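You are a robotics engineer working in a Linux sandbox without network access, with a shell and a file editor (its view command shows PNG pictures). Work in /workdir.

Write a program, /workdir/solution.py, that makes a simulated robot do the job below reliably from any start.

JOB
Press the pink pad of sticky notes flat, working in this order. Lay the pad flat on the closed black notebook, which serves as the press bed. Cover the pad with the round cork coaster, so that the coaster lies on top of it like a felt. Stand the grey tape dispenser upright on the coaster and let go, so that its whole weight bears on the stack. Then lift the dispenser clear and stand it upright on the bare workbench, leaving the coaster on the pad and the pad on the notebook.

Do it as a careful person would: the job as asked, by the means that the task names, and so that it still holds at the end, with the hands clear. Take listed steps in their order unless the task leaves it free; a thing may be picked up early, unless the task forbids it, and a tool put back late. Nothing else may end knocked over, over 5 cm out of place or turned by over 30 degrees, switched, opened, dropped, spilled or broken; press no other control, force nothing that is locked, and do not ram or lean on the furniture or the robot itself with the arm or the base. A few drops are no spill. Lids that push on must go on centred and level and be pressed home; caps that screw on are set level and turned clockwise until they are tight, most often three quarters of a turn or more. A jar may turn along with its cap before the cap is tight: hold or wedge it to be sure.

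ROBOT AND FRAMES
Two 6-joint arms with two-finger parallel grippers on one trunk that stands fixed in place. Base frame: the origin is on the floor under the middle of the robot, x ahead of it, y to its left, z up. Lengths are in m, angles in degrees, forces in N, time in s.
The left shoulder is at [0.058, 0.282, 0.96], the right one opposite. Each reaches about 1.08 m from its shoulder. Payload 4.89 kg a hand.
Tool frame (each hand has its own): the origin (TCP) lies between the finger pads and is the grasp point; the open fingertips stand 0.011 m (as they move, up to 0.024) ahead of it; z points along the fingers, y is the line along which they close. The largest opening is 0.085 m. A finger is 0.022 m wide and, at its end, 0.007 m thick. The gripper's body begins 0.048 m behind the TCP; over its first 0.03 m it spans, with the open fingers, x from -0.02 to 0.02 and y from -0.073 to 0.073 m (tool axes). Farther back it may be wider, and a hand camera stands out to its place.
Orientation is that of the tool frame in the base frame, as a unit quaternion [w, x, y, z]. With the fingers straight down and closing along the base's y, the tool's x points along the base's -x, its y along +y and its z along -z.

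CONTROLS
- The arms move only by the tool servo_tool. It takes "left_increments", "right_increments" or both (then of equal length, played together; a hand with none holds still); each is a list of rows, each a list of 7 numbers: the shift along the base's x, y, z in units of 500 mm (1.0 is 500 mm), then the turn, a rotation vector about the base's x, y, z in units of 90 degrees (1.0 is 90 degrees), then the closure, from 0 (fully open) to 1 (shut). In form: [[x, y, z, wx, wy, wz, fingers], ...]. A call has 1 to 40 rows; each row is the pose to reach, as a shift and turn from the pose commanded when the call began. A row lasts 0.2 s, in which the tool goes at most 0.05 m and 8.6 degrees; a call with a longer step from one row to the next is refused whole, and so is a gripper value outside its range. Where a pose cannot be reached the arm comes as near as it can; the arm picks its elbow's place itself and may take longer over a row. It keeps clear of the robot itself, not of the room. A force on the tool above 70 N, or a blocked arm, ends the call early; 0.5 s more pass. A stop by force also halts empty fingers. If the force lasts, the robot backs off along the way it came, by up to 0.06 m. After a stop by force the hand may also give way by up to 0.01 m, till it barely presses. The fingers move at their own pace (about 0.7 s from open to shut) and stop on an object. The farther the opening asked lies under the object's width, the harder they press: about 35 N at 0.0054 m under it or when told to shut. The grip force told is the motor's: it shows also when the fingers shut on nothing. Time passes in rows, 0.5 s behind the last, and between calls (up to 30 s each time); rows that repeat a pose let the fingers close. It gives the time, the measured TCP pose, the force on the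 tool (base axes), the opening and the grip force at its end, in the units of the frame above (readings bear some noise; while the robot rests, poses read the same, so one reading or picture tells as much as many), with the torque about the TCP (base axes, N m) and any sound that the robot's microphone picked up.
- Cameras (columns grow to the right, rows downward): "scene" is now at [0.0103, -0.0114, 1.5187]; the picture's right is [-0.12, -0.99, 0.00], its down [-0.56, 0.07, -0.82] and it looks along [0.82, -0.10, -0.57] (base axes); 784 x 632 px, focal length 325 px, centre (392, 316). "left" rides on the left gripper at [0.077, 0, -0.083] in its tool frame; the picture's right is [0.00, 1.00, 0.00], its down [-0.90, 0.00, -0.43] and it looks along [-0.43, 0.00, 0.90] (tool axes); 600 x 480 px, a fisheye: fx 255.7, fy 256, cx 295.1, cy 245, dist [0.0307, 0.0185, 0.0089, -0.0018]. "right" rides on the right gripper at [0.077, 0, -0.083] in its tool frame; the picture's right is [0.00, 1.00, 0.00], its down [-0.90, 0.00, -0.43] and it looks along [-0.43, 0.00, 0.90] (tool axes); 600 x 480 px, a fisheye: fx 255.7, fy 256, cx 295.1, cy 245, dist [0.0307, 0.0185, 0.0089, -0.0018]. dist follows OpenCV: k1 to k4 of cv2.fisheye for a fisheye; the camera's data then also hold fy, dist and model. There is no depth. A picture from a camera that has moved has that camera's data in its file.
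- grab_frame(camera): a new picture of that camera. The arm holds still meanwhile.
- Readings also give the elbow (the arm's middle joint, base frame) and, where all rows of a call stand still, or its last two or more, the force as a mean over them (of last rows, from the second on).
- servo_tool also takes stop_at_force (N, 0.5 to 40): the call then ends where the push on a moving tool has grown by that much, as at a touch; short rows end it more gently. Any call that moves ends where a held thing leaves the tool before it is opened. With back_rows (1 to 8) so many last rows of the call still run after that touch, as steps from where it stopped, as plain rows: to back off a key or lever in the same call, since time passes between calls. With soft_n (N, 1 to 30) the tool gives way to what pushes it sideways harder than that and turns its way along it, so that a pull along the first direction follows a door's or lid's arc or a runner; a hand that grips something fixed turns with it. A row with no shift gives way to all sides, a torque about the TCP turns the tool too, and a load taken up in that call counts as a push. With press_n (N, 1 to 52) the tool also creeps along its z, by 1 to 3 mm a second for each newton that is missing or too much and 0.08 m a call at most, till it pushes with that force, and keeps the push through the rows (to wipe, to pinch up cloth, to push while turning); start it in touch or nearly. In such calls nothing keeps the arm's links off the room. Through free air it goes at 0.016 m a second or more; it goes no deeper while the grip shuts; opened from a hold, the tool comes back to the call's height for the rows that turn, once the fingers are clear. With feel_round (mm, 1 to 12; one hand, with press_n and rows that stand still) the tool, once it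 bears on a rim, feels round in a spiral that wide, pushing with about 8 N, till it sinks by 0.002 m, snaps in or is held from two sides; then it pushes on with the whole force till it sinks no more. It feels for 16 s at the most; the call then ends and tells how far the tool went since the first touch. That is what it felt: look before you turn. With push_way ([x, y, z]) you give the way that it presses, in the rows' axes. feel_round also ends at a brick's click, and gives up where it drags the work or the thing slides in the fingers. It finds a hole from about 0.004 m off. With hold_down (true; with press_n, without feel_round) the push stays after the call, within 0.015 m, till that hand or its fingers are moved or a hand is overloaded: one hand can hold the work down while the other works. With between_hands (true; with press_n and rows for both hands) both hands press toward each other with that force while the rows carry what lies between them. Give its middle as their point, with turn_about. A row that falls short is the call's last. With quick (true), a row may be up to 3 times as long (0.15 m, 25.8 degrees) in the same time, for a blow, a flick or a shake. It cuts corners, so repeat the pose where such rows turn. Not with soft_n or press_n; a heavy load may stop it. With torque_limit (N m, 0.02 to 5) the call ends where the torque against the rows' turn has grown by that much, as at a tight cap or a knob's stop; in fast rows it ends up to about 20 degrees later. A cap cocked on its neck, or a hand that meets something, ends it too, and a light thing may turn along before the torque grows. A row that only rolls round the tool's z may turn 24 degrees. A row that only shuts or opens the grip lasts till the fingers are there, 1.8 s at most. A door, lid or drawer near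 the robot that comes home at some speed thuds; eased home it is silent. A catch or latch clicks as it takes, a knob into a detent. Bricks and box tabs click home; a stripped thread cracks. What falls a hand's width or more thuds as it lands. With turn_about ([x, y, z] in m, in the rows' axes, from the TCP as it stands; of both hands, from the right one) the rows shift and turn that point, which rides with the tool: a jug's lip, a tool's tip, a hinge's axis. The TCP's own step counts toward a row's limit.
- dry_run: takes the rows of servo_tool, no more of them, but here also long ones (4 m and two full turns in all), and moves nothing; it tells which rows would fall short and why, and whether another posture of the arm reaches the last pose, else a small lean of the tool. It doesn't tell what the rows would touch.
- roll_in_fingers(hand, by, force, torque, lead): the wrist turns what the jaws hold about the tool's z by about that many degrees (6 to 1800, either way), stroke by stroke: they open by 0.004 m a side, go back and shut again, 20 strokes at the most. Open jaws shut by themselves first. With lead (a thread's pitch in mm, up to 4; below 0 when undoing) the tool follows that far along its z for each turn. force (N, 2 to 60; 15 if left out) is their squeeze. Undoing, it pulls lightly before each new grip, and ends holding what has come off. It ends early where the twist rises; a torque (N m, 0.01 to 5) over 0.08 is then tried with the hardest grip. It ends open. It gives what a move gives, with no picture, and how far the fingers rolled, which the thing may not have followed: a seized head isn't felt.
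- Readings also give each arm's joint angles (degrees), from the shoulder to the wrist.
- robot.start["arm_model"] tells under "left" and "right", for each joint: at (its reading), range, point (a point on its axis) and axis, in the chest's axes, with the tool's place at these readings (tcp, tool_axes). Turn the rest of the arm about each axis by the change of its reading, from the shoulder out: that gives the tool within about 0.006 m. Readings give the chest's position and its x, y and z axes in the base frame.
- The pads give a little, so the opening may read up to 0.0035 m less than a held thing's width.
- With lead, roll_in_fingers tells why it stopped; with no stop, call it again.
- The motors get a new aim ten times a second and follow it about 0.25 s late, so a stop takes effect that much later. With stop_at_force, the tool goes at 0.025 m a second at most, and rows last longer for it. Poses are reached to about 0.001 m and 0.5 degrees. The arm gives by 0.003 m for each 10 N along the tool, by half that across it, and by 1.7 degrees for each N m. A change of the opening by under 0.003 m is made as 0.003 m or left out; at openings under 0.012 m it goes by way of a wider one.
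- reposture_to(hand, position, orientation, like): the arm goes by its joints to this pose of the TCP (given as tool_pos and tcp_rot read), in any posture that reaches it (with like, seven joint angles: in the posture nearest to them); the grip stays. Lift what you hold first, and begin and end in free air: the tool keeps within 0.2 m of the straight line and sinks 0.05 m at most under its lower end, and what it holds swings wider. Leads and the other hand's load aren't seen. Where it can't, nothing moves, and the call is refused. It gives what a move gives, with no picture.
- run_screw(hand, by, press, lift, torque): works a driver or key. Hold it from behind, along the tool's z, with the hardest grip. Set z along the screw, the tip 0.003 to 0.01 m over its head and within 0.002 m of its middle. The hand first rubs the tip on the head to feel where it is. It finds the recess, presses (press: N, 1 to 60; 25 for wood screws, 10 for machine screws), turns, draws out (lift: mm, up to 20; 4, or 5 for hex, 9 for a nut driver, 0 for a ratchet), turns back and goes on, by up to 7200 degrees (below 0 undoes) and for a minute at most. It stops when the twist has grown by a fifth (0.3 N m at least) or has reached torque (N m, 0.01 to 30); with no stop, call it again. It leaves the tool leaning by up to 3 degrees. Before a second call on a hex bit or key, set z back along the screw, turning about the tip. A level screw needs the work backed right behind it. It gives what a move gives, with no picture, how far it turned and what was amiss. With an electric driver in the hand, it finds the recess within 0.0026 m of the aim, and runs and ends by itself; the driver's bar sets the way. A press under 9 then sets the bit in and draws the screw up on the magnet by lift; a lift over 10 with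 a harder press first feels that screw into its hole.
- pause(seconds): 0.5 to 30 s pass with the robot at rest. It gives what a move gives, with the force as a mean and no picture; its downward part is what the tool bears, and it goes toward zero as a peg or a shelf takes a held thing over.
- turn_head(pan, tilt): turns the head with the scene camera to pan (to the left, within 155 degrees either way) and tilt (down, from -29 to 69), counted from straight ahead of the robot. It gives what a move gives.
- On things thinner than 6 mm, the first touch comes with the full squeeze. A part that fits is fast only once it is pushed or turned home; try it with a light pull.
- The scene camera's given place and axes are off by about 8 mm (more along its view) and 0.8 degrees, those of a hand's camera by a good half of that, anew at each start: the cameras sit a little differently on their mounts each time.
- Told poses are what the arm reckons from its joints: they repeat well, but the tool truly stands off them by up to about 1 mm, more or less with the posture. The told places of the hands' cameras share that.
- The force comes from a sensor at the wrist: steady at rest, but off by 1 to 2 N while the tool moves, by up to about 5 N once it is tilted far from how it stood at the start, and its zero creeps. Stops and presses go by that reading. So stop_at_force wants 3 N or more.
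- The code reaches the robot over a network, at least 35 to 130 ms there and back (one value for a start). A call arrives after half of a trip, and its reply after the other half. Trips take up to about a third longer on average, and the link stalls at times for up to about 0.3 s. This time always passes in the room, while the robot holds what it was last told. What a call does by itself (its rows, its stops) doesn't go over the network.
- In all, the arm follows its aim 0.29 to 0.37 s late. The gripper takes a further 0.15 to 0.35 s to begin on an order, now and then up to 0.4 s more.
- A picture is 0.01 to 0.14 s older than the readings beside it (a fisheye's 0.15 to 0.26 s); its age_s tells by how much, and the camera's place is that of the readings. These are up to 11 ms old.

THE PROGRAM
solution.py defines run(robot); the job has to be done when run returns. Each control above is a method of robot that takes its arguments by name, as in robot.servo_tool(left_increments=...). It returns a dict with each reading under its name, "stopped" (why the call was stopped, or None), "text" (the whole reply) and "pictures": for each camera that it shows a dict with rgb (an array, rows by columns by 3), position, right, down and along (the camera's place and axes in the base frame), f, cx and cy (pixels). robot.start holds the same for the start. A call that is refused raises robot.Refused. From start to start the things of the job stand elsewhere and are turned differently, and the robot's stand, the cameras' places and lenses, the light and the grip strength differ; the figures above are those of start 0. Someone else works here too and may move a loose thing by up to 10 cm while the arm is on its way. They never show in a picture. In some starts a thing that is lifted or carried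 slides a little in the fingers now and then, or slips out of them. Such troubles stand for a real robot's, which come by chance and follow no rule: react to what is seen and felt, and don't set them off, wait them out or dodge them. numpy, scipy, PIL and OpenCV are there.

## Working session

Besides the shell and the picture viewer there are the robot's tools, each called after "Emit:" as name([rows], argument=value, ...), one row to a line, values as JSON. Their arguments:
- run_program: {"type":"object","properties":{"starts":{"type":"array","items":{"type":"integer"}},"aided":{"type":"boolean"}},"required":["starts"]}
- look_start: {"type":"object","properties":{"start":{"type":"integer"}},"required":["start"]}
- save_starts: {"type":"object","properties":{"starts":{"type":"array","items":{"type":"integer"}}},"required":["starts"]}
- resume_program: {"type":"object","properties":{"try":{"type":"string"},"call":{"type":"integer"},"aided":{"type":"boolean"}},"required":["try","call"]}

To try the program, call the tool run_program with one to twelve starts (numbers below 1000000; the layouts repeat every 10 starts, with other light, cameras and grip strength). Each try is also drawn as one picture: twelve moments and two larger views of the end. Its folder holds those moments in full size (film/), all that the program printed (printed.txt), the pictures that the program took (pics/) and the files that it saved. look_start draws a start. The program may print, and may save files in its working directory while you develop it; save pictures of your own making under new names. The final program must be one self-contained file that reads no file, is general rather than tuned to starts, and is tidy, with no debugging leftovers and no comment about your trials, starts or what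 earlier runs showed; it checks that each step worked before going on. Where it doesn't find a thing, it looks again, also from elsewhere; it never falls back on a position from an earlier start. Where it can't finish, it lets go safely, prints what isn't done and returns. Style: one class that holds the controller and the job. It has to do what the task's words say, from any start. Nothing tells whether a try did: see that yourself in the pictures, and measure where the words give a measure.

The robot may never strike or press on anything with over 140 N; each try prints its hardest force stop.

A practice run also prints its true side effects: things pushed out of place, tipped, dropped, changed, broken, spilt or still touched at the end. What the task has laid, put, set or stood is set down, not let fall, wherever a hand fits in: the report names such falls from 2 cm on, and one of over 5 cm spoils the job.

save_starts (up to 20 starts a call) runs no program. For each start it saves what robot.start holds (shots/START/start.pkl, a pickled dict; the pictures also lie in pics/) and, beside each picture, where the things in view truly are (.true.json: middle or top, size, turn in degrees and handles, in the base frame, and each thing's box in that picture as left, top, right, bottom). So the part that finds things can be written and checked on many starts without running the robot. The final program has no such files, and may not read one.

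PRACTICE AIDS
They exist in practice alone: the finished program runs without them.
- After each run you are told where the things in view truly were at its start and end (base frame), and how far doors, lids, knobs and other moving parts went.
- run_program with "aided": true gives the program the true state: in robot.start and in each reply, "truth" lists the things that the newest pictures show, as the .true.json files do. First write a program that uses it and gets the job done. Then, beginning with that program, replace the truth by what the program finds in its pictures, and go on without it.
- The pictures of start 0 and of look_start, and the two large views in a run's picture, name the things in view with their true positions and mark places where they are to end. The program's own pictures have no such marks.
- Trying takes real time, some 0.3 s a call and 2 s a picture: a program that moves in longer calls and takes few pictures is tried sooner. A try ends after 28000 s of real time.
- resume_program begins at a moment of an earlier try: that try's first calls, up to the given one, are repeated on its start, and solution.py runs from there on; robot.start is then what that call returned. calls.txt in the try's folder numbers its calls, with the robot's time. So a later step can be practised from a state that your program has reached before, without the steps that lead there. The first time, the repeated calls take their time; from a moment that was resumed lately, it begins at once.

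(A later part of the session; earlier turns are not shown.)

```bash
cd /workdir; sed -n 800,1106p dev/job.py
```

```text
            height = self.position(hand)[2]
            if touched and height > low + 0.0035:
                raise RuntimeError('a finger met something beside the coaster')
            seat = max(height, low - 0.0015) + 0.001 if touched else low + 0.002
            self.shift({hand: UP * (seat - height)}, 0.004)

    def push_coaster(self, hand, yaw, ahead, track):
        """Slide the coaster ahead by its rim, with the fingertips passing just over the points of track."""
        self.bring_forks({hand: (track[0, :2], yaw)}, PUSHER, track[0, 2])
        blocked = self.play({hand: [(point - track[0], Rotation.identity()) for point in track[1:]]},
                            stop_at_force=2 * TOUCH)
        self.place['coaster'][:2] = self.position(hand)[:2] + rim(PUSHER) * ahead
        self.foot['coaster'] = self.support('coaster', self.place['coaster'])
        self.shift({hand: at_height(-RIM_GAP * ahead, 0)}, 0.004)
        if blocked:
            raise RuntimeError('the coaster would not slide')

    def push_to_room(self, room):
        """The push that best brings the coaster toward a place where both hands can take it, or None."""
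        centre, inland, level = self.place['coaster'][:2], self.room_for('coaster'), self.foot['coaster']
        lengths, radius = np.arange(0, 0.25, 0.01), SIZE['coaster'][0] / 2
        best_merit, best_push = self.hold_margin(room, centre)[1] + 0.002, None
        for heading in self.place['notebook'][2] + np.arange(0, 360, 10):
            ahead = axes_at(heading)[0]
            way = centre + lengths[:, None] * ahead
            gain = np.minimum(self.hold_margin(room, way)[1], 0.015) - 0.03 * lengths
            clear = room(way) >= min(room(centre) - 0.002, radius + 0.004)
            clear &= inland(way) >= min(inland(centre) - 0.002, 0.7 * radius)
            if level > self.bench:
                clear &= self.distance_to('notebook', way) < max(self.distance_to('notebook', centre) + 0.001, -0.01)
            for hand in HANDS:
                yaw = self.bearing(hand, centre) + wrap(heading - self.bearing(hand, centre), 180)
                track = np.vstack([centre - RIM_GAP * ahead, way[1:]]) - rim(PUSHER) * ahead
                margin = np.minimum.accumulate(np.where(clear, self.hand_margin(hand, room, track, yaw, PUSHER), -1))
                merit = np.where((margin > 0) & (lengths > 0), gain + 0.3 * np.minimum(margin - 0.008, 0), -1)
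                if merit.max() > best_merit:
                    track = np.linspace(track[0], track[merit.argmax()], 2 * merit.argmax() + 3)
                    best_merit, best_push = merit.max(), (hand, yaw, ahead, at_height(track, level))
        return best_push

    def push_uphill(self, prop):
        """The push that slides a leaning coaster up till it tips onto its prop; None if the dispenser is in the way.

        The fingertips climb with the rim, so as to pass over the edges that the coaster leans on.
        """
        centre, middle, frame = self.place['coaster'][:2], self.place[prop][:2], axes_at(self.place[prop][2])
        core = np.array(SIZE[prop][:2]) / 2 - 0.02
        goal = middle + np.clip((centre - middle) @ frame.T, -core, core) @ frame
        ahead = (goal - centre) / apart(goal, centre)
        track = np.linspace(centre - RIM_GAP * ahead, goal, 20) - rim(PUSHER) * ahead
        hand = self.handier(track[0], track[-1])
        straight = self.bearing(hand, centre)
        yaw = straight + wrap(np.degrees(np.arctan2(ahead[1], ahead[0])) - straight, 180)
        if self.hand_margin(hand, self.room_for('coaster', foot=self.top(prop)), track, yaw, PUSHER).min() < 0:
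            return None
        level = self.bench
        for other in self.beneath('coaster'):
            gap = self.distance_to(other, fingers(track, yaw, PUSHER)).min(-1)
            level = np.maximum(level, self.top(other) - 0.33 * np.maximum(gap - 0.005, 0))
        return hand, yaw, ahead, at_height(track, level)

    def squeeze(self):
        """The force with which the two hands, at rest, press on what lies between them."""
        self.wait(HANDS)
        between = self.position('left') - self.position('right')
        left, right = (np.array(self.reading[h + '_ft_force']) - self.rest_force[h] for h in HANDS)
        return (left - right) @ between / np.linalg.norm(between) / 2

    def spread(self, distance):
        """Move each hand that far away from the other."""
        between = (self.position('left') - self.position('right')) * (1, 1, 0)
        self.shift({h: SIDE[h] * distance * between / np.linalg.norm(between) for h in HANDS}, 0.003)

    def fork_play(self):
        """How much farther from the middle each fork is than it would be with both its tips on the rim."""
        return apart(self.position('left'), self.position('right')) / 2 - rim(self.opening['left'])

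    def tighten(self, least, most):
        """Move the hands until their squeeze lies between least and most. Tells whether the coaster is there."""
        for _ in range(10):
            squeeze = self.squeeze()
            if self.fork_play() < -0.003:
                return False
            if least <= squeeze <= most:
                return True
            self.spread(np.clip((squeeze - (least + most) / 2) / 4500, -0.001, 0.001))
        return self.squeeze() > min(least, TOUCH) / 2

    def clasp_coaster(self, angle):
        """Take the coaster between both hands' forks; narrowing them centres it, so that all four tips bear."""
        self.bring_forks(self.forks(self.place['coaster'][:2], angle, RIM_GAP), FORK, self.foot['coaster'])
        self.wait(HANDS)
        self.rest_force = {h: np.array(self.reading[h + '_ft_force']) for h in HANDS}
        self.spread(-RIM_GAP + 0.0015)
        self.held, self.taken_from = ('coaster', HANDS), self.place['coaster'].copy()
        for narrowing in (0.0035, 0.007, 0.0105):
            if not self.tighten(SQUEEZE - 5, SQUEEZE - 1):
                raise RuntimeError('the hands missed the coaster')
            self.set_opening(HANDS, FORK - narrowing)
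        if not self.tighten(SQUEEZE, SQUEEZE + 3) or self.fork_play() > 0.005:
            raise RuntimeError('the coaster does not sit between the fingertips')
        self.place['coaster'][:2] = (self.position('left') + self.position('right'))[:2] / 2

    def take_coaster(self):
        """Clasp the coaster, after sliding it to where that can be done. Gives the line on which it is held."""
        for hand in HANDS:
            self.calibrate(hand)
        for _ in range(6):
            self.find(self.handier(self.place['coaster']), 'coaster')
            room, prop = self.room_for('coaster', overhang=True), self.prop('coaster')
            angle, margin = self.hold_margin(room, self.place['coaster'][:2])
            push = self.push_uphill(prop) if prop else self.push_to_room(room) if margin < 0.003 else None
            if not push and not prop and margin > -0.004:
                self.clasp_coaster(angle)
                return angle
            if push:
                self.push_coaster(*push)
            elif self.distance_to('dispenser', self.place['coaster'][:2]) < 0.13:
                self.clear_dispenser()
            else:
                break
            if prop:
                self.find(self.handier(self.place['coaster']), 'coaster')
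                self.find(self.handier(self.place['pad']), 'pad')
        raise RuntimeError('there is no room to take the coaster')

    def clear_coaster(self):
        """Lay the coaster on the bare bench, out of the pad's way."""
        angle = self.take_coaster()
        shifts = lattice(*[np.arange(-0.3, 0.301, 0.015)] * 2).reshape(-1, 2)
        xy, room = self.place['coaster'][:2] + shifts, self.room_for('coaster', foot=self.bench)
        angles, margin = self.hold_margin(room, xy)
        margin = np.minimum(margin, room(xy) - SIZE['coaster'][0] / 2)
        best = (np.minimum(margin, 0.012) - 0.03 * np.linalg.norm(shifts, axis=1)).argmax()
        if margin[best] < 0:
            raise RuntimeError('there is no bare spot for the coaster')
        self.carry(xy[best], angles[best] - angle)
        self.set_down()

    def stray_pink(self, hand):
        """The area of the pad that shows well outside the place where the pad was measured."""
        xy = self.place['pad'][:2] + lattice(*[np.arange(-0.11, 0.11, CELL)] * 2)
        pink, valid = self.sample(self.look(hand), ('pad', 'valid'), at_height(xy, self.top('pad')))
        outside = self.distance_to('pad', xy)
        stray = (pink * valid * self.mapped(self.bench_top(), xy) > 0.7) & (outside > 0.014) & (outside < 0.07)
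        return cv2.medianBlur(stray.astype(np.uint8), 3).sum() * CELL ** 2

    def cover_pad(self):
        angle = self.take_coaster()
        pad = self.place['pad'][:2]

        def merit(final):
            slack = min(self.slack(h, xy, self.bench + TRAVEL) for h, (xy, _) in self.forks(pad, final, 0).items())
            return min(slack, 0.01) - 1e-5 * abs(final - angle)

        self.carry(pad, max(range(-45, 46, 5), key=merit) - angle)
        if max(self.stray_pink(hand) for hand in HANDS) > 3e-4:
            raise RuntimeError('the pad has been moved')
        self.set_down()

    # ------------------------------------------------------------------ the dispenser

    def tape_width(self, hand):
        """How wide the held dispenser's tape looks from the hand."""
        local = at_height(lattice(np.linspace(-0.005, 0.03, 15), np.linspace(-0.016, 0.016, 81)),
                          WAIST - MARK['dispenser'][3])
        points = self.position(hand) + local @ self.orientation(hand).as_matrix().T
        tape, = self.sample(self.look(hand), ['dispenser'], points)
        return 0.032 * max((tape > 0.4).mean(), 0.1)

    def take_dispenser(self, hand):
        self.find(hand, 'dispenser')
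        straight = self.bearing(hand, self.place['dispenser'])
        yaw = straight + wrap(self.place['dispenser'][2] - straight, 180)
        self.grasp(hand, 'dispenser', yaw, 0.0, WAIST, FORK, 0.026)
        self.grip_height, self.tape_at_grip = self.position(hand)[2] - self.foot['dispenser'], self.tape_width(hand)
        vacated = self.distance_to('dispenser', self.map_points()) < 0.025
        self.bare[vacated] = self.bench_top()[vacated]

    def mind_slide(self, may_regrip):
        """Allow for how far the dispenser has slid down in the fingers, which makes its tape look narrower.

        If it is far and there is bare bench below, put it down to be gripped anew.
        """
        hand, place = self.held[1][0], self.place['dispenser']
        slide = np.clip(0.07 * (self.tape_at_grip / self.tape_width(hand) - 1), 0, 0.035)
        self.foot['dispenser'] = self.position(hand)[2] - self.grip_height - slide
        if slide > 0.012 and may_regrip and self.standing_room(place[:2], place[2]) > 0.004:
            self.set_down()
            raise RuntimeError('the dispenser slid in the fingers')

    def standing_room(self, xy, yaw):
        """How much bare bench the dispenser and the open fingers would have all round at xy."""
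        sole = lattice(np.linspace(-0.08, 0.08, 11), np.linspace(-0.03, 0.03, 5)).reshape(-1, 2)
        footprint = np.vstack([sole, [(0, -0.055), (0, 0.055)]]) @ axes_at(yaw)
        return self.room_for('dispenser', foot=self.bench)(xy[..., None, :] + footprint).min(-1)

    def bare_spot(self, hand, near, coaster_gap=0.0):
        """The place nearest to near where the hand can stand the dispenser on the bare bench.

        As far as there is a choice, it lies at least coaster_gap from the coaster.
        """
        xy = near[:2] + lattice(*[np.arange(-0.25, 0.251, 0.01)] * 2).reshape(-1, 2)
        margin = np.minimum(self.standing_room(xy, self.place['dispenser'][2]),
                            self.slack(hand, xy, self.bench + TRAVEL) + 0.02)
        if margin.max() < 0.004:
            raise RuntimeError('there is no bare spot for the dispenser')
        merit = (np.minimum(margin, 0.02) - 0.03 * np.linalg.norm(xy - near[:2], axis=1)
                 + 0.3 * np.minimum(self.distance_to('coaster', xy), coaster_gap))
        return xy[np.where(margin < 0.004, -1, merit).argmax()]

    def clear_dispenser(self):
        """Stand the dispenser farther from the coaster, to make room for the hands."""
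        hand = self.handier(self.place['dispenser'])
        self.take_dispenser(hand)
        self.carry(self.bare_spot(hand, self.place['dispenser'], coaster_gap=0.16))
        self.set_down()

    def weigh_down(self):
        hand = self.handier(self.place['dispenser'], self.place['coaster'])
        self.take_dispenser(hand)
        if self.dispenser_home is None:
            self.dispenser_home = self.taken_from
        self.stood_aside = False
        self.carry(self.place['coaster'])
        self.set_down()
        self.reading = self.robot.pause(seconds=4)
        self.find(hand, 'dispenser')
        self.pressed = apart(self.place['dispenser'], self.place['coaster']) < 0.02

    def put_away(self):
        hand = self.handier(self.place['dispenser'], self.dispenser_home)
        self.look_over(hand, self.dispenser_home, height=0.22)
        spot = self.bare_spot(hand, self.dispenser_home)
        self.take_dispenser(hand)
        self.carry(spot)
        self.set_down()
        self.stood_aside = True

    # ------------------------------------------------------------------ the job

    def pad_is_laid(self):
        pad = self.place['pad'][:2]
        return (self.distance_to('notebook', pad) < -SIZE['pad'][0] / 2
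                and (apart(pad, self.press_spot()) < 0.035 or self.pad_is_covered()))

    def pad_is_covered(self):
        return apart(self.place['coaster'], self.place['pad']) < (0.015 if self.pressed else 0.01)

    def dispenser_is_on_notebook(self):
        place = self.place['dispenser']
        sole = lattice(np.linspace(-0.075, 0.075, 7), (-0.029, 0.029)) @ axes_at(place[2])
        return self.dispenser_home is not None and self.distance_to('notebook', place[:2] + sole).min() < 0

    def find_things(self):
        self.survey(list(SIZE))
        self.surveyed = self.checked = True

    def check_things(self):
        """Look at the things again from the top of the stack down."""
        for name in reversed(SIZE):
            self.find(self.handier(self.place[name]), name)
            if self.dispenser_is_on_notebook():
                break
        for name in SIZE:
            self.foot[name] = self.support(name, self.place[name])
        self.pressed = self.pressed and self.pad_is_laid() and self.pad_is_covered()
        self.checked = True

    def steps_left(self):
        """The steps that remain, judged by where the things were last seen, as (method, description)."""
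        steps = [(self.lay_pad, 'lay the pad on the notebook'),
                 (self.cover_pad, 'cover the pad with the coaster'),
                 (self.weigh_down, 'stand the dispenser on the coaster'),
                 (self.put_away, 'stand the dispenser on the bare bench')]
        if not self.surveyed:
            return [(self.find_things, 'find the things')] + steps
        done = [self.pad_is_laid(), self.pad_is_covered(), self.pressed,
                self.stood_aside and not self.dispenser_is_on_notebook(), False]
        left = steps[done.index(False):]
        if self.dispenser_is_on_notebook() and len(left) > 1:
            left = steps[-1:] + left
        return left if self.checked else [(self.check_things, 'check where the things are')] + left

    def attempt(self, step, description):
        """Tells whether the step went through."""
        try:
            step()
        except (RuntimeError, ValueError, self.robot.Refused) as trouble:
            print(f'While trying to {description}: {trouble}.')
            return False
        return True

    def run(self):
        for _ in range(ROUNDS):
            if not self.steps_left():
                break
            step, description = self.steps_left()[0]
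            self.checked = False
            if not self.attempt(step, description):
                self.attempt(self.recover, 'let go')
        undone = [description for _, description in self.steps_left()]
        print('Not done: ' + '; '.join(undone) + '.' if undone else 'The pad has been pressed.')


def run(robot):
    PadPress(robot).run()
```

```bash
cd /workdir; timeout 400 python3 dev/t12.py '025*' 2>&1 | tail -30; awk 'length>120' dev/job.py | wc -l; ls runs | tail -30
```

```text
025_start0 219: -2,4 true -2,2 yaw -1 | 290: -2,8 true -2,5 yaw 0 | 373: -2,6 true -2,4 yaw 0
025_start11 283: 0,-2 true 0,-2 yaw -1 | 420: -2,0 true -2,0 yaw 1 | 495: -2,0 true -1,0 yaw 1
025_start13 236: -2,-2 true -2,-1 yaw -3 | 261: -2,0 true -2,-1 yaw 2 | 334: -12,-4 true -11,-4 yaw -2 | 382: 0,-20 true 1,-18 yaw -2 | 464: 2,-20 true 2,-19 yaw -2
025_start15 228: 0,0 true 0,0 yaw 0 | 253: -2,0 true 0,0 yaw 0 | 327: 0,0 true 0,-1 yaw 0 | 412: -2,0 true 0,-1 yaw 0
025_start18 196: 0,0 true 1,-1 yaw 27 | 414: 0,0 true 1,-1 yaw -41 | 486: 0,0 true 1,-1 yaw 4
025_start19 200: 2,-2 true 1,-1 yaw 1 | 225: 2,-2 true 1,-1 yaw 1 | 286: 8,-10 true 7,-9 yaw -1 | 354: 8,-12 true 6,-10 yaw -1
0
021_start39
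022_start26
022_start33
022_start34
022_start37
022_start39
023_start2
023_start26
023_start34
023_start37
024_start1
024_start135
024_start15
024_start5
025_start0
025_start11
025_start13
025_start15
025_start18
025_start19
026_start510
026_start511
026_start512
026_start513
026_start514
026_start515
026_start516
026_start517
026_start518
026_start519
```

```bash
cd /workdir; cp dev/job.py solution.py; cp dev/job.py dev/job_v6.py; python3 -m py_compile solution.py && echo ok; grep -n -i "truth\|open(\|pickle" solution.py
```

```text
ok
```

Emit:
run_program(starts=[620,621,622,623,624,625,626,627,628,629,630,631])

```text
start 620: the program ran to its end; ended at 342 s after 212 calls; force stops 0; side effects: none; picture: runs/027_start620/film.png
truly, at the start (base frame, m): sticky notes middle [0.831, -0.413, 0.765], turned 109.0 degrees; notebook middle [0.727, -0.048, 0.766], turned 11.0 degrees; coaster middle [0.679, 0.202, 0.763], turned 73.0 degrees; tape dispenser middle [0.8, 0.433, 0.796], turned -67.0 degrees; plywood workbench top [0.97, -0.1, 0.76], turned 180.0 degrees
truly, at the end (base frame, m): sticky notes middle [0.729, -0.048, 0.778], turned 101.0 degrees; notebook middle [0.727, -0.048, 0.766], turned 11.0 degrees; coaster middle [0.729, -0.047, 0.786], turned 78.0 degrees; tape dispenser middle [0.801, 0.432, 0.796], turned -67.0 degrees; plywood workbench top [0.97, -0.1, 0.76], turned 180.0 degrees; teal memory stick middle [0.914, -0.06, 0.764], turned -108.0 degrees; orange memory stick middle [0.922, -0.023, 0.764], turned -76.0 degrees; remote power key middle [0.957, -0.127, 0.771], slid to -0.0 (shut 0.0, open 0.002); remote colour key middle [0.945, -0.157, 0.771], slid to -0.0 (shut 0.0, open 0.002); light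 strip remote middle [0.94, -0.155, 0.765], turned 180.0 degrees; mobile phone middle [0.965, 0.087, 0.764], turned -156.0 degrees; remote dim key middle [0.932, -0.188, 0.771], slid to -0.0 (shut 0.0, open 0.002); rechargeable battery middle [0.956, -0.251, 0.771], turned -176.0 degrees; rechargeable battery middle [0.963, -0.268, 0.771], turned -177.0 degrees; wireless charging pad middle [1.072, -0.1, 0.764], turned 180.0 degrees; sponge middle [1.1, 0.055, 0.776]
truly, parts that move: copier power key slides from 0 (shut) to 2 (open) mm: -0 at the start, -0 to -0 on the way, -0 at the end; copier copy key slides from 0 (shut) to 2 (open) mm: -0 at the start, -0 to -0 on the way, -0 at the end; remote dim key slides from 0 (shut) to 2 (open) mm: -0 at the start, -0 to -0 on the way, -0 at the end; remote colour key slides from 0 (shut) to 2 (open) mm: -0 at the start, -0 to -0 on the way, -0 at the end; remote power key slides from 0 (shut) to 2 (open) mm: -0 at the start, -0 to -0 on the way, -0 at the end
The pad has been pressed.

start 621: the program ran to its end; ended at 297 s after 199 calls; force stops 0; side effects: none; picture: runs/027_start621/film.png
truly, at the start (base frame, m): sticky notes middle [0.681, -0.277, 0.765], turned -175.0 degrees; notebook middle [0.743, 0.062, 0.766], turned -105.0 degrees; coaster middle [0.706, 0.255, 0.763], turned 88.0 degrees; tape dispenser middle [0.71, 0.463, 0.796], turned -39.0 degrees; plywood workbench top [0.97, -0.05, 0.76], turned 180.0 degrees; teal memory stick middle [0.914, -0.01, 0.764], turned -108.0 degrees; remote dim key middle [0.932, -0.138, 0.771], slid to -0.0 (shut 0.0, open 0.002); light strip remote middle [0.94, -0.105, 0.765], turned 180.0 degrees; remote colour key middle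 [0.945, -0.107, 0.771], slid to -0.0 (shut 0.0, open 0.002); orange memory stick middle [0.922, 0.027, 0.764], turned -76.0 degrees; remote power key middle [0.957, -0.077, 0.771], slid to -0.0 (shut 0.0, open 0.002); rechargeable battery middle [0.956, -0.201, 0.771], turned -176.0 degrees; rechargeable battery middle [0.963, -0.218, 0.771], turned -177.0 degrees; rechargeable battery middle [0.957, -0.247, 0.771], turned -12.0 degrees; battery tray middle [0.96, -0.24, 0.767], turned 180.0 degrees; rechargeable battery middle [0.964, -0.276, 0.771], turned -167.0 degrees
truly, at the end (base frame, m): sticky notes middle [0.741, 0.059, 0.778], turned 165.0 degrees; notebook middle [0.743, 0.062, 0.766], turned -105.0 degrees; coaster middle [0.741, 0.062, 0.786], turned 86.0 degrees; tape dispenser middle [0.721, 0.462, 0.796], turned -39.0 degrees; plywood workbench top [0.97, -0.05, 0.76], turned 180.0 degrees; teal memory stick middle [0.914, -0.01, 0.764], turned -108.0 degrees; orange memory stick middle [0.922, 0.027, 0.764], turned -76.0 degrees; remote power key middle [0.957, -0.077, 0.771], slid to -0.0 (shut 0.0, open 0.002); remote colour key middle [0.945, -0.107, 0.771], slid to -0.0 (shut 0.0, open 0.002); light strip remote middle [0.94, -0.105, 0.765], turned 180.0 degrees; mobile phone middle [0.965, 0.137, 0.764], turned -156.0 degrees; remote dim key middle [0.932, -0.138, 0.771], slid to -0.0 (shut 0.0, open 0.002); rechargeable battery middle [0.956, -0.201, 0.771], turned -176.0 degrees; rechargeable battery middle [0.963, -0.218, 0.771], turned -177.0 degrees; wireless charging pad middle [1.072, -0.05, 0.764], turned 180.0 degrees; sponge middle [1.1, 0.105, 0.776]
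truly, parts that move: remote dim key slides from 0 (shut) to 2 (open) mm: -0 at the start, -0 to -0 on the way, -0 at the end; remote colour key slides from 0 (shut) to 2 (open) mm: -0 at the start, -0 to -0 on the way, -0 at the end; remote power key slides from 0 (shut) to 2 (open) mm: -0 at the start, -0 to -0 on the way, -0 at the end; copier power key slides from 0 (shut) to 2 (open) mm: -0 at the start, -0 to -0 on the way, -0 at the end; copier copy key slides from 0 (shut) to 2 (open) mm: -0 at the start, -0 to -0 on the way, -0 at the end
The pad has been pressed.

start 622: the program ran to its end; ended at 356 s after 217 calls; force stops 0; side effects: none; picture: runs/027_start622/film.png
truly, at the start (base frame, m): sticky notes middle [0.713, -0.42, 0.765], turned -108.0 degrees; notebook middle [0.739, -0.108, 0.766], turned 95.0 degrees; coaster middle [0.747, 0.094, 0.763], turned -57.0 degrees; tape dispenser middle [0.748, 0.329, 0.796], turned -87.0 degrees; plywood workbench top [0.97, -0.15, 0.76], turned 180.0 degrees; rechargeable battery middle [0.957, -0.347, 0.771], turned -12.0 degrees; rechargeable battery middle [0.964, -0.376, 0.771], turned -167.0 degrees; rechargeable battery middle [0.956, -0.301, 0.771], turned -176.0 degrees; remote dim key middle [0.932, -0.238, 0.771], slid to -0.0 (shut 0.0, open 0.002); battery tray middle [0.96, -0.34, 0.767], turned 180.0 degrees; rechargeable battery middle [0.963, -0.318, 0.771], turned -177.0 degrees; spare drive middle [0.959, -0.493, 0.763], turned 22.0 degrees; light strip remote middle [0.94, -0.205, 0.765], turned 180.0 degrees
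truly, at the end (base frame, m): sticky notes middle [0.738, -0.106, 0.778], turned -84.0 degrees; notebook middle [0.739, -0.108, 0.766], turned 95.0 degrees; coaster middle [0.737, -0.107, 0.786], turned -54.0 degrees; tape dispenser middle [0.749, 0.33, 0.796], turned -86.0 degrees; plywood workbench top [0.97, -0.15, 0.76], turned 180.0 degrees; teal memory stick middle [0.914, -0.11, 0.764], turned -108.0 degrees; orange memory stick middle [0.922, -0.073, 0.764], turned -76.0 degrees; remote power key middle [0.957, -0.177, 0.771], slid to -0.0 (shut 0.0, open 0.002); remote colour key middle [0.945, -0.207, 0.771], slid to -0.0 (shut 0.0, open 0.002); light strip remote middle [0.94, -0.205, 0.765], turned 180.0 degrees; remote dim key middle [0.932, -0.238, 0.771], slid to -0.0 (shut 0.0, open 0.002); mobile phone middle [0.965, 0.037, 0.764], turned -156.0 degrees; rechargeable battery middle [0.956, -0.301, 0.771], turned -176.0 degrees; rechargeable battery middle [0.963, -0.318, 0.771], turned -177.0 degrees; wireless charging pad middle [1.072, -0.15, 0.764], turned 180.0 degrees; battery tray middle [0.96, -0.34, 0.767], turned 180.0 degrees
truly, parts that move: remote dim key slides from 0 (shut) to 2 (open) mm: -0 at the start, -0 to -0 on the way, -0 at the end; copier power key slides from 0 (shut) to 2 (open) mm: -0 at the start, -0 to -0 on the way, -0 at the end; remote colour key slides from 0 (shut) to 2 (open) mm: -0 at the start, -0 to -0 on the way, -0 at the end; remote power key slides from 0 (shut) to 2 (open) mm: -0 at the start, -0 to -0 on the way, -0 at the end
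While trying to lay the pad on the notebook: the pad slipped out.
The pad has been pressed.

start 623: the program ran to its end; ended at 338 s after 219 calls; force stops 0; side effects: none; picture: runs/027_start623/film.png
truly, at the start (base frame, m): sticky notes middle [0.753, -0.415, 0.765], turned 21.0 degrees; notebook middle [0.735, -0.201, 0.766], turned -108.0 degrees; coaster middle [0.801, 0.299, 0.763], turned -36.0 degrees; tape dispenser middle [0.66, 0.327, 0.796], turned -70.0 degrees; plywood workbench top [0.97, -0.1, 0.76], turned 180.0 degrees; remote dim key middle [0.932, -0.188, 0.771], slid to -0.0 (shut 0.0, open 0.002); light strip remote middle [0.94, -0.155, 0.765], turned 180.0 degrees; teal memory stick middle [0.914, -0.06, 0.764], turned -108.0 degrees; rechargeable battery middle [0.956, -0.251, 0.771], turned -176.0 degrees; rechargeable battery middle [0.963, -0.268, 0.771], turned -177.0 degrees; rechargeable battery middle [0.957, -0.297, 0.771], turned -12.0 degrees; orange memory stick middle [0.922, -0.023, 0.764], turned -76.0 degrees; battery tray middle [0.96, -0.29, 0.767], turned 180.0 degrees; rechargeable battery middle [0.964, -0.326, 0.771], turned -167.0 degrees
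truly, at the end (base frame, m): sticky notes middle [0.706, -0.183, 0.778], turned -17.0 degrees; notebook middle [0.735, -0.201, 0.766], turned -108.0 degrees; coaster middle [0.706, -0.183, 0.786], turned -28.0 degrees; tape dispenser middle [0.69, 0.326, 0.796], turned -69.0 degrees; plywood workbench top [0.97, -0.1, 0.76], turned 180.0 degrees; remote dim key middle [0.932, -0.188, 0.771], slid to -0.0 (shut 0.0, open 0.002); remote colour key middle [0.945, -0.157, 0.771], slid to -0.0 (shut 0.0, open 0.002); light strip remote middle [0.94, -0.155, 0.765], turned 180.0 degrees; remote power key middle [0.957, -0.127, 0.771], slid to -0.0 (shut 0.0, open 0.002); rechargeable battery middle [0.956, -0.251, 0.771], turned -176.0 degrees; teal memory stick middle [0.914, -0.06, 0.764], turned -108.0 degrees; rechargeable battery middle [0.963, -0.268, 0.771], turned -177.0 degrees; rechargeable battery middle [0.957, -0.297, 0.771], turned -12.0 degrees; battery tray middle [0.96, -0.29, 0.767], turned 180.0 degrees; orange memory stick middle [0.922, -0.023, 0.764], turned -76.0 degrees; rechargeable battery middle [0.964, -0.326, 0.771], turned -167.0 degrees
truly, parts that move: remote dim key slides from 0 (shut) to 2 (open) mm: -0 at the start, -0 to -0 on the way, -0 at the end; copier power key slides from 0 (shut) to 2 (open) mm: -0 at the start, -0 to -0 on the way, -0 at the end; remote colour key slides from 0 (shut) to 2 (open) mm: -0 at the start, -0 to -0 on the way, -0 at the end; remote power key slides from 0 (shut) to 2 (open) mm: -0 at the start, -0 to -0 on the way, -0 at the end; copier copy key slides from 0 (shut) to 2 (open) mm: -0 at the start, -0 to -0 on the way, -0 at the end
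The pad has been pressed.

start 624: the program ran to its end; ended at 330 s after 204 calls; force stops 0; side effects: none; picture: runs/027_start624/film.png
truly, at the start (base frame, m): sticky notes middle [0.767, -0.213, 0.765], turned -76.0 degrees; notebook middle [0.758, -0.002, 0.766], turned 101.0 degrees; coaster middle [0.765, 0.216, 0.763], turned -80.0 degrees; tape dispenser middle [0.786, 0.467, 0.796], turned 78.0 degrees; plywood workbench top [1.02, -0.1, 0.76], turned 180.0 degrees; remote dim key middle [0.982, -0.188, 0.771], slid to -0.0 (shut 0.0, open 0.002); light strip remote middle [0.99, -0.155, 0.765], turned 180.0 degrees; remote colour key middle [0.995, -0.157, 0.771], slid to -0.0 (shut 0.0, open 0.002); rechargeable battery middle [1.006, -0.252, 0.771], turned -176.0 degrees; rechargeable battery middle [1.007, -0.297, 0.771], turned -12.0 degrees; rechargeable battery middle [1.013, -0.269, 0.771], turned -177.0 degrees; battery tray middle [1.01, -0.29, 0.767], turned 180.0 degrees; teal memory stick middle [0.964, -0.06, 0.764], turned -108.0 degrees; rechargeable battery middle [1.014, -0.326, 0.771], turned -167.0 degrees
truly, at the end (base frame, m): sticky notes middle [0.755, 0.0, 0.778], turned -79.0 degrees; notebook middle [0.758, -0.002, 0.766], turned 101.0 degrees; coaster middle [0.757, 0.001, 0.786], turned -82.0 degrees; tape dispenser middle [0.784, 0.438, 0.796], turned 78.0 degrees; plywood workbench top [1.02, -0.1, 0.76], turned 180.0 degrees; teal memory stick middle [0.964, -0.06, 0.764], turned -108.0 degrees; orange memory stick middle [0.972, -0.023, 0.764], turned -76.0 degrees; remote power key middle [1.007, -0.127, 0.771], slid to -0.0 (shut 0.0, open 0.002); light strip remote middle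 [0.99, -0.155, 0.765], turned 180.0 degrees; remote colour key middle [0.995, -0.157, 0.771], slid to -0.0 (shut 0.0, open 0.002); remote dim key middle [0.982, -0.188, 0.771], slid to -0.0 (shut 0.0, open 0.002); mobile phone middle [1.015, 0.087, 0.764], turned -156.0 degrees; rechargeable battery middle [1.006, -0.252, 0.771], turned -176.0 degrees; rechargeable battery middle [1.013, -0.269, 0.771], turned -177.0 degrees; battery tray middle [1.01, -0.29, 0.767], turned 180.0 degrees; rechargeable battery middle [1.007, -0.297, 0.771], turned -12.0 degrees
truly, parts that move: remote dim key slides from 0 (shut) to 2 (open) mm: -0 at the start, -0 to -0 on the way, -0 at the end; remote colour key slides from 0 (shut) to 2 (open) mm: -0 at the start, -0 to -0 on the way, -0 at the end; remote power key slides from 0 (shut) to 2 (open) mm: -0 at the start, -0 to -0 on the way, -0 at the end
The pad has been pressed.

start 625: the program ran to its end; ended at 336 s after 222 calls; force stops 0; side effects: none; picture: runs/027_start625/film.png
truly, at the start (base frame, m): sticky notes middle [0.803, -0.496, 0.765], turned -100.0 degrees; notebook middle [0.743, -0.146, 0.766], turned 50.0 degrees; coaster middle [0.81, 0.151, 0.763], turned -12.0 degrees; tape dispenser middle [0.704, 0.419, 0.796], turned -2.0 degrees; plywood workbench top [0.97, -0.15, 0.76], turned -180.0 degrees
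truly, at the end (base frame, m): sticky notes middle [0.741, -0.141, 0.778], turned -131.0 degrees; notebook middle [0.743, -0.146, 0.766], turned 50.0 degrees; coaster middle [0.741, -0.142, 0.786], turned -11.0 degrees; tape dispenser middle [0.716, 0.418, 0.796], turned -2.0 degrees; plywood workbench top [0.97, -0.15, 0.76], turned -180.0 degrees; teal memory stick middle [0.914, -0.11, 0.764], turned -108.0 degrees; orange memory stick middle [0.922, -0.072, 0.764], turned -76.0 degrees; remote power key middle [0.957, -0.176, 0.771], slid to -0.0 (shut 0.0, open 0.002); remote colour key middle [0.945, -0.207, 0.771], slid to -0.0 (shut 0.0, open 0.002); light strip remote middle [0.94, -0.205, 0.765], turned -180.0 degrees; remote dim key middle [0.932, -0.237, 0.771], slid to -0.0 (shut 0.0, open 0.002); mobile phone middle [0.965, 0.037, 0.764], turned -156.0 degrees; rechargeable battery middle [0.956, -0.301, 0.771], turned -176.0 degrees; rechargeable battery middle [0.963, -0.318, 0.771], turned -177.0 degrees; rechargeable battery middle [0.958, -0.347, 0.771], turned -12.0 degrees; battery tray middle [0.96, -0.34, 0.767], turned -180.0 degrees
truly, parts that move: remote dim key slides from 0 (shut) to 2 (open) mm: -0 at the start, -0 to -0 on the way, -0 at the end; remote colour key slides from 0 (shut) to 2 (open) mm: -0 at the start, -0 to -0 on the way, -0 at the end; remote power key slides from 0 (shut) to 2 (open) mm: -0 at the start, -0 to -0 on the way, -0 at the end; copier power key slides from 0 (shut) to 2 (open) mm: -0 at the start, -0 to -0 on the way, -0 at the end; copier copy key slides from 0 (shut) to 2 (open) mm: -0 at the start, -0 to -0 on the way, -0 at the end; copier erase key slides from 0 (shut) to 2 (open) mm: -0 at the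 start, -0 to -0 on the way, -0 at the end; spray bottle trigger turns from 0 (shut) to 20 (open) degrees: -0 at the start, -0 to -0 on the way, -0 at the end
The pad has been pressed.

start 626: the program ran to its end; ended at 372 s after 243 calls; force stops 0; side effects: none; picture: runs/027_start626/film.png
truly, at the start (base frame, m): sticky notes middle [0.766, -0.462, 0.765], turned -121.0 degrees; notebook middle [0.743, 0.004, 0.766], turned 96.0 degrees; coaster middle [0.777, 0.157, 0.763], turned 88.0 degrees; tape dispenser middle [0.719, 0.332, 0.796], turned 99.0 degrees; plywood workbench top [1.02, -0.1, 0.76], turned 180.0 degrees
truly, at the end (base frame, m): sticky notes middle [0.739, 0.006, 0.778], turned -85.0 degrees; notebook middle [0.743, 0.004, 0.766], turned 96.0 degrees; coaster middle [0.74, 0.008, 0.786], turned 88.0 degrees; tape dispenser middle [0.729, 0.332, 0.796], turned 98.0 degrees; plywood workbench top [1.02, -0.1, 0.76], turned 180.0 degrees; teal memory stick middle [0.964, -0.06, 0.764], turned -108.0 degrees; orange memory stick middle [0.972, -0.023, 0.764], turned -76.0 degrees; remote power key middle [1.007, -0.127, 0.771], slid to -0.0 (shut 0.0, open 0.002); light strip remote middle [0.99, -0.155, 0.765], turned 180.0 degrees; remote colour key middle [0.995, -0.157, 0.771], slid to -0.0 (shut 0.0, open 0.002); remote dim key middle [0.982, -0.188, 0.771], slid to -0.0 (shut 0.0, open 0.002); mobile phone middle [1.015, 0.087, 0.764], turned -156.0 degrees; rechargeable battery middle [1.006, -0.252, 0.771], turned -176.0 degrees; rechargeable battery middle [1.013, -0.269, 0.771], turned -177.0 degrees; battery tray middle [1.01, -0.29, 0.767], turned 180.0 degrees; rechargeable battery middle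 [1.007, -0.297, 0.771], turned -12.0 degrees
truly, parts that move: copier power key slides from 0 (shut) to 2 (open) mm: -0 at the start, -0 to -0 on the way, -0 at the end; copier copy key slides from 0 (shut) to 2 (open) mm: -0 at the start, -0 to -0 on the way, -0 at the end; remote dim key slides from 0 (shut) to 2 (open) mm: -0 at the start, -0 to -0 on the way, -0 at the end; remote colour key slides from 0 (shut) to 2 (open) mm: -0 at the start, -0 to -0 on the way, -0 at the end; remote power key slides from 0 (shut) to 2 (open) mm: -0 at the start, -0 to -0 on the way, -0 at the end
While trying to lay the pad on the notebook: the pad slipped out.
While trying to lay the pad on the notebook: the pad slipped out.
The pad has been pressed.

start 627: the program ran to its end; ended at 355 s after 220 calls; force stops 0; side effects: none; picture: runs/027_start627/film.png
truly, at the start (base frame, m): sticky notes middle [0.677, -0.329, 0.765], turned -88.0 degrees; notebook middle [0.739, -0.073, 0.766], turned 82.0 degrees; coaster middle [0.698, 0.109, 0.763], turned -129.0 degrees; tape dispenser middle [0.827, 0.157, 0.796], turned 96.0 degrees; plywood workbench top [0.97, -0.1, 0.76], turned 180.0 degrees; rechargeable battery middle [0.957, -0.297, 0.771], turned -12.0 degrees; rechargeable battery middle [0.964, -0.326, 0.771], turned -167.0 degrees; rechargeable battery middle [0.956, -0.251, 0.771], turned -176.0 degrees; battery tray middle [0.96, -0.29, 0.767], turned 180.0 degrees; rechargeable battery middle [0.963, -0.268, 0.771], turned -177.0 degrees; spare drive middle [0.959, -0.443, 0.763], turned 22.0 degrees
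truly, at the end (base frame, m): sticky notes middle [0.737, -0.071, 0.778], turned -97.0 degrees; notebook middle [0.739, -0.073, 0.766], turned 82.0 degrees; coaster middle [0.736, -0.072, 0.786], turned -122.0 degrees; tape dispenser middle [0.827, 0.157, 0.796], turned 96.0 degrees; plywood workbench top [0.97, -0.1, 0.76], turned 180.0 degrees; teal memory stick middle [0.914, -0.06, 0.764], turned -108.0 degrees; orange memory stick middle [0.922, -0.023, 0.764], turned -76.0 degrees; remote power key middle [0.957, -0.127, 0.771], slid to -0.0 (shut 0.0, open 0.002); remote colour key middle [0.945, -0.157, 0.771], slid to -0.0 (shut 0.0, open 0.002); light strip remote middle [0.94, -0.155, 0.765], turned 180.0 degrees; remote dim key middle [0.932, -0.188, 0.771], slid to -0.0 (shut 0.0, open 0.002); mobile phone middle [0.965, 0.087, 0.764], turned -156.0 degrees; rechargeable battery middle [0.956, -0.251, 0.771], turned -176.0 degrees; rechargeable battery middle [0.963, -0.268, 0.771], turned -177.0 degrees; wireless charging pad middle [1.072, -0.1, 0.764], turned 180.0 degrees; battery tray middle [0.96, -0.29, 0.767], turned 180.0 degrees
truly, parts that move: copier power key slides from 0 (shut) to 2 (open) mm: -0 at the start, -0 to -0 on the way, -0 at the end; copier copy key slides from 0 (shut) to 2 (open) mm: -0 at the start, -0 to -0 on the way, -0 at the end; remote dim key slides from 0 (shut) to 2 (open) mm: -0 at the start, -0 to -0 on the way, -0 at the end; remote colour key slides from 0 (shut) to 2 (open) mm: -0 at the start, -0 to -0 on the way, -0 at the end; remote power key slides from 0 (shut) to 2 (open) mm: -0 at the start, -0 to -0 on the way, -0 at the end
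While trying to lay the pad on the notebook: the pad slipped out.
The pad has been pressed.

start 628: the program ran to its end; ended at 328 s after 213 calls; force stops 0; side effects: none; picture: runs/027_start628/film.png
truly, at the start (base frame, m): sticky notes middle [0.837, -0.193, 0.765], turned 61.0 degrees; notebook middle [0.758, 0.034, 0.766], turned -84.0 degrees; coaster middle [0.753, 0.209, 0.763], turned 157.0 degrees; tape dispenser middle [0.731, 0.458, 0.796], turned 61.0 degrees; plywood workbench top [0.97, -0.05, 0.76], turned 180.0 degrees
truly, at the end (base frame, m): sticky notes middle [0.756, 0.031, 0.778], turned 95.0 degrees; notebook middle [0.758, 0.034, 0.766], turned -84.0 degrees; coaster middle [0.756, 0.034, 0.786], turned 159.0 degrees; tape dispenser middle [0.732, 0.46, 0.796], turned 61.0 degrees; plywood workbench top [0.97, -0.05, 0.76], turned 180.0 degrees; teal memory stick middle [0.914, -0.01, 0.764], turned -108.0 degrees; orange memory stick middle [0.922, 0.027, 0.764], turned -76.0 degrees; remote power key middle [0.957, -0.077, 0.771], slid to -0.0 (shut 0.0, open 0.002); remote colour key middle [0.945, -0.107, 0.771], slid to -0.0 (shut 0.0, open 0.002); light strip remote middle [0.94, -0.105, 0.765], turned 180.0 degrees; remote dim key middle [0.932, -0.138, 0.771], slid to -0.0 (shut 0.0, open 0.002); mobile phone middle [0.965, 0.137, 0.764], turned -156.0 degrees; rechargeable battery middle [0.956, -0.201, 0.771], turned -176.0 degrees; rechargeable battery middle [0.963, -0.218, 0.771], turned -177.0 degrees; wireless charging pad middle [1.072, -0.05, 0.764], turned 180.0 degrees; battery tray middle [0.96, -0.24, 0.767], turned 180.0 degrees
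truly, parts that move: copier power key slides from 0 (shut) to 2 (open) mm: -0 at the start, -0 to -0 on the way, -0 at the end; copier copy key slides from 0 (shut) to 2 (open) mm: -0 at the start, -0 to -0 on the way, -0 at the end; remote dim key slides from 0 (shut) to 2 (open) mm: -0 at the start, -0 to -0 on the way, -0 at the end; remote colour key slides from 0 (shut) to 2 (open) mm: -0 at the start, -0 to -0 on the way, -0 at the end; remote power key slides from 0 (shut) to 2 (open) mm: -0 at the start, -0 to -0 on the way, -0 at the end
While trying to lay the pad on the notebook: the pad slipped out.
The pad has been pressed.

start 629: the program ran to its end; ended at 309 s after 197 calls; force stops 0; side effects: none; picture: runs/027_start629/film.png
truly, at the start (base frame, m): sticky notes middle [0.827, -0.256, 0.765], turned -165.0 degrees; notebook middle [0.76, -0.09, 0.766], turned -180.0 degrees; coaster middle [0.817, 0.094, 0.763], turned 98.0 degrees; tape dispenser middle [0.745, 0.272, 0.796], turned -64.0 degrees; plywood workbench top [0.97, -0.15, 0.76], turned -180.0 degrees; mobile phone middle [0.965, 0.037, 0.764], turned -156.0 degrees; remote dim key middle [0.932, -0.237, 0.771], slid to -0.0 (shut 0.0, open 0.002)
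truly, at the end (base frame, m): sticky notes middle [0.757, -0.091, 0.778], turned 180.0 degrees; notebook middle [0.76, -0.09, 0.766], turned 180.0 degrees; coaster middle [0.758, -0.091, 0.786], turned 97.0 degrees; tape dispenser middle [0.746, 0.273, 0.796], turned -64.0 degrees; plywood workbench top [0.97, -0.15, 0.76], turned -180.0 degrees; orange memory stick middle [0.922, -0.072, 0.764], turned -76.0 degrees; teal memory stick middle [0.914, -0.11, 0.764], turned -108.0 degrees; remote power key middle [0.957, -0.176, 0.771], slid to -0.0 (shut 0.0, open 0.002); mobile phone middle [0.965, 0.037, 0.764], turned -156.0 degrees; remote colour key middle [0.945, -0.207, 0.771], slid to -0.0 (shut 0.0, open 0.002); light strip remote middle [0.94, -0.205, 0.765], turned -180.0 degrees; remote dim key middle [0.932, -0.237, 0.771], slid to -0.0 (shut 0.0, open 0.002); rechargeable battery middle [0.956, -0.301, 0.771], turned -176.0 degrees; wireless charging pad middle [1.072, -0.15, 0.764], turned -180.0 degrees; sponge middle [1.1, 0.005, 0.776]; rechargeable battery middle [0.963, -0.318, 0.771], turned -177.0 degrees
truly, parts that move: remote dim key slides from 0 (shut) to 2 (open) mm: -0 at the start, -0 to -0 on the way, -0 at the end; remote colour key slides from 0 (shut) to 2 (open) mm: -0 at the start, -0 to -0 on the way, -0 at the end; remote power key slides from 0 (shut) to 2 (open) mm: -0 at the start, -0 to -0 on the way, -0 at the end
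The pad has been pressed.

start 630: the program ran to its end; ended at 318 s after 210 calls; force stops 0; side effects: none; picture: runs/027_start630/film.png
truly, at the start (base frame, m): sticky notes middle [0.831, -0.413, 0.765], turned 109.0 degrees; notebook middle [0.727, -0.048, 0.766], turned 11.0 degrees; coaster middle [0.679, 0.202, 0.763], turned 73.0 degrees; tape dispenser middle [0.8, 0.433, 0.796], turned -67.0 degrees; plywood workbench top [0.97, -0.1, 0.76], turned 180.0 degrees; mobile phone middle [0.965, 0.087, 0.764], turned -156.0 degrees; remote dim key middle [0.932, -0.188, 0.771], slid to -0.0 (shut 0.0, open 0.002); microfibre cloth middle [1.043, 0.395, 0.763], its own corners [[1.149, 0.53, 0.763], [0.911, 0.501, 0.763], [0.936, 0.26, 0.764], [1.179, 0.288, 0.764]], 100% lying open; light strip remote middle [0.94, -0.155, 0.765], turned 180.0 degrees; remote colour key middle [0.945, -0.157, 0.771], slid to -0.0 (shut 0.0, open 0.002); rechargeable battery middle [0.956, -0.251, 0.771], turned -176.0 degrees; rechargeable battery middle [0.957, -0.297, 0.771], turned -12.0 degrees; rechargeable battery middle [0.963, -0.268, 0.771], turned -177.0 degrees; battery tray middle [0.96, -0.29, 0.767], turned 180.0 degrees; rechargeable battery middle [0.964, -0.326, 0.771], turned -167.0 degrees; teal memory stick middle [0.914, -0.06, 0.764], turned -108.0 degrees
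truly, at the end (base frame, m): sticky notes middle [0.729, -0.047, 0.778], turned 101.0 degrees; notebook middle [0.727, -0.048, 0.766], turned 11.0 degrees; coaster middle [0.73, -0.048, 0.786], turned 73.0 degrees; tape dispenser middle [0.801, 0.433, 0.796], turned -67.0 degrees; plywood workbench top [0.97, -0.1, 0.76], turned 180.0 degrees; teal memory stick middle [0.914, -0.06, 0.764], turned -108.0 degrees; orange memory stick middle [0.922, -0.023, 0.764], turned -76.0 degrees; remote power key middle [0.957, -0.127, 0.771], slid to -0.0 (shut 0.0, open 0.002); remote colour key middle [0.945, -0.157, 0.771], slid to -0.0 (shut 0.0, open 0.002); light strip remote middle [0.94, -0.155, 0.765], turned 180.0 degrees; mobile phone middle [0.965, 0.087, 0.764], turned -156.0 degrees; remote dim key middle [0.932, -0.188, 0.771], slid to -0.0 (shut 0.0, open 0.002); rechargeable battery middle [0.956, -0.251, 0.771], turned -176.0 degrees; rechargeable battery middle [0.963, -0.268, 0.771], turned -177.0 degrees; wireless charging pad middle [1.072, -0.1, 0.764], turned 180.0 degrees; sponge middle [1.1, 0.055, 0.776]
truly, parts that move: remote dim key slides from 0 (shut) to 2 (open) mm: -0 at the start, -0 to -0 on the way, -0 at the end; remote colour key slides from 0 (shut) to 2 (open) mm: -0 at the start, -0 to -0 on the way, -0 at the end; remote power key slides from 0 (shut) to 2 (open) mm: -0 at the start, -0 to -0 on the way, -0 at the end; copier power key slides from 0 (shut) to 2 (open) mm: -0 at the start, -0 to -0 on the way, -0 at the end; copier copy key slides from 0 (shut) to 2 (open) mm: -0 at the start, -0 to -0 on the way, -0 at the end
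The pad has been pressed.

start 631: the program ran to its end; ended at 311 s after 201 calls; force stops 0; side effects: none; picture: runs/027_start631/film.png
truly, at the start (base frame, m): sticky notes middle [0.681, -0.277, 0.765], turned -175.0 degrees; notebook middle [0.743, 0.062, 0.766], turned -105.0 degrees; coaster middle [0.706, 0.255, 0.763], turned 88.0 degrees; tape dispenser middle [0.71, 0.463, 0.796], turned -39.0 degrees; plywood workbench top [0.97, -0.05, 0.76], turned 180.0 degrees; teal memory stick middle [0.914, -0.01, 0.764], turned -108.0 degrees
truly, at the end (base frame, m): sticky notes middle [0.742, 0.059, 0.778], turned 166.0 degrees; notebook middle [0.743, 0.062, 0.766], turned -105.0 degrees; coaster middle [0.742, 0.061, 0.786], turned 85.0 degrees; tape dispenser middle [0.71, 0.462, 0.796], turned -39.0 degrees; plywood workbench top [0.97, -0.05, 0.76], turned 180.0 degrees; teal memory stick middle [0.914, -0.01, 0.764], turned -108.0 degrees; orange memory stick middle [0.922, 0.027, 0.764], turned -76.0 degrees; remote power key middle [0.957, -0.077, 0.771], slid to -0.0 (shut 0.0, open 0.002); remote colour key middle [0.945, -0.107, 0.771], slid to -0.0 (shut 0.0, open 0.002); light strip remote middle [0.94, -0.105, 0.765], turned 180.0 degrees; mobile phone middle [0.965, 0.137, 0.764], turned -156.0 degrees; remote dim key middle [0.932, -0.138, 0.771], slid to -0.0 (shut 0.0, open 0.002); rechargeable battery middle [0.956, -0.201, 0.771], turned -176.0 degrees; rechargeable battery middle [0.963, -0.218, 0.771], turned -177.0 degrees; wireless charging pad middle [1.072, -0.05, 0.764], turned 180.0 degrees; sponge middle [1.1, 0.105, 0.776]
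truly, parts that move: copier power key slides from 0 (shut) to 2 (open) mm: -0 at the start, -0 to -0 on the way, -0 at the end; copier copy key slides from 0 (shut) to 2 (open) mm: -0 at the start, -0 to -0 on the way, -0 at the end; remote dim key slides from 0 (shut) to 2 (open) mm: -0 at the start, -0 to -0 on the way, -0 at the end; remote colour key slides from 0 (shut) to 2 (open) mm: -0 at the start, -0 to -0 on the way, -0 at the end; remote power key slides from 0 (shut) to 2 (open) mm: -0 at the start, -0 to -0 on the way, -0 at the end
The pad has been pressed.
```

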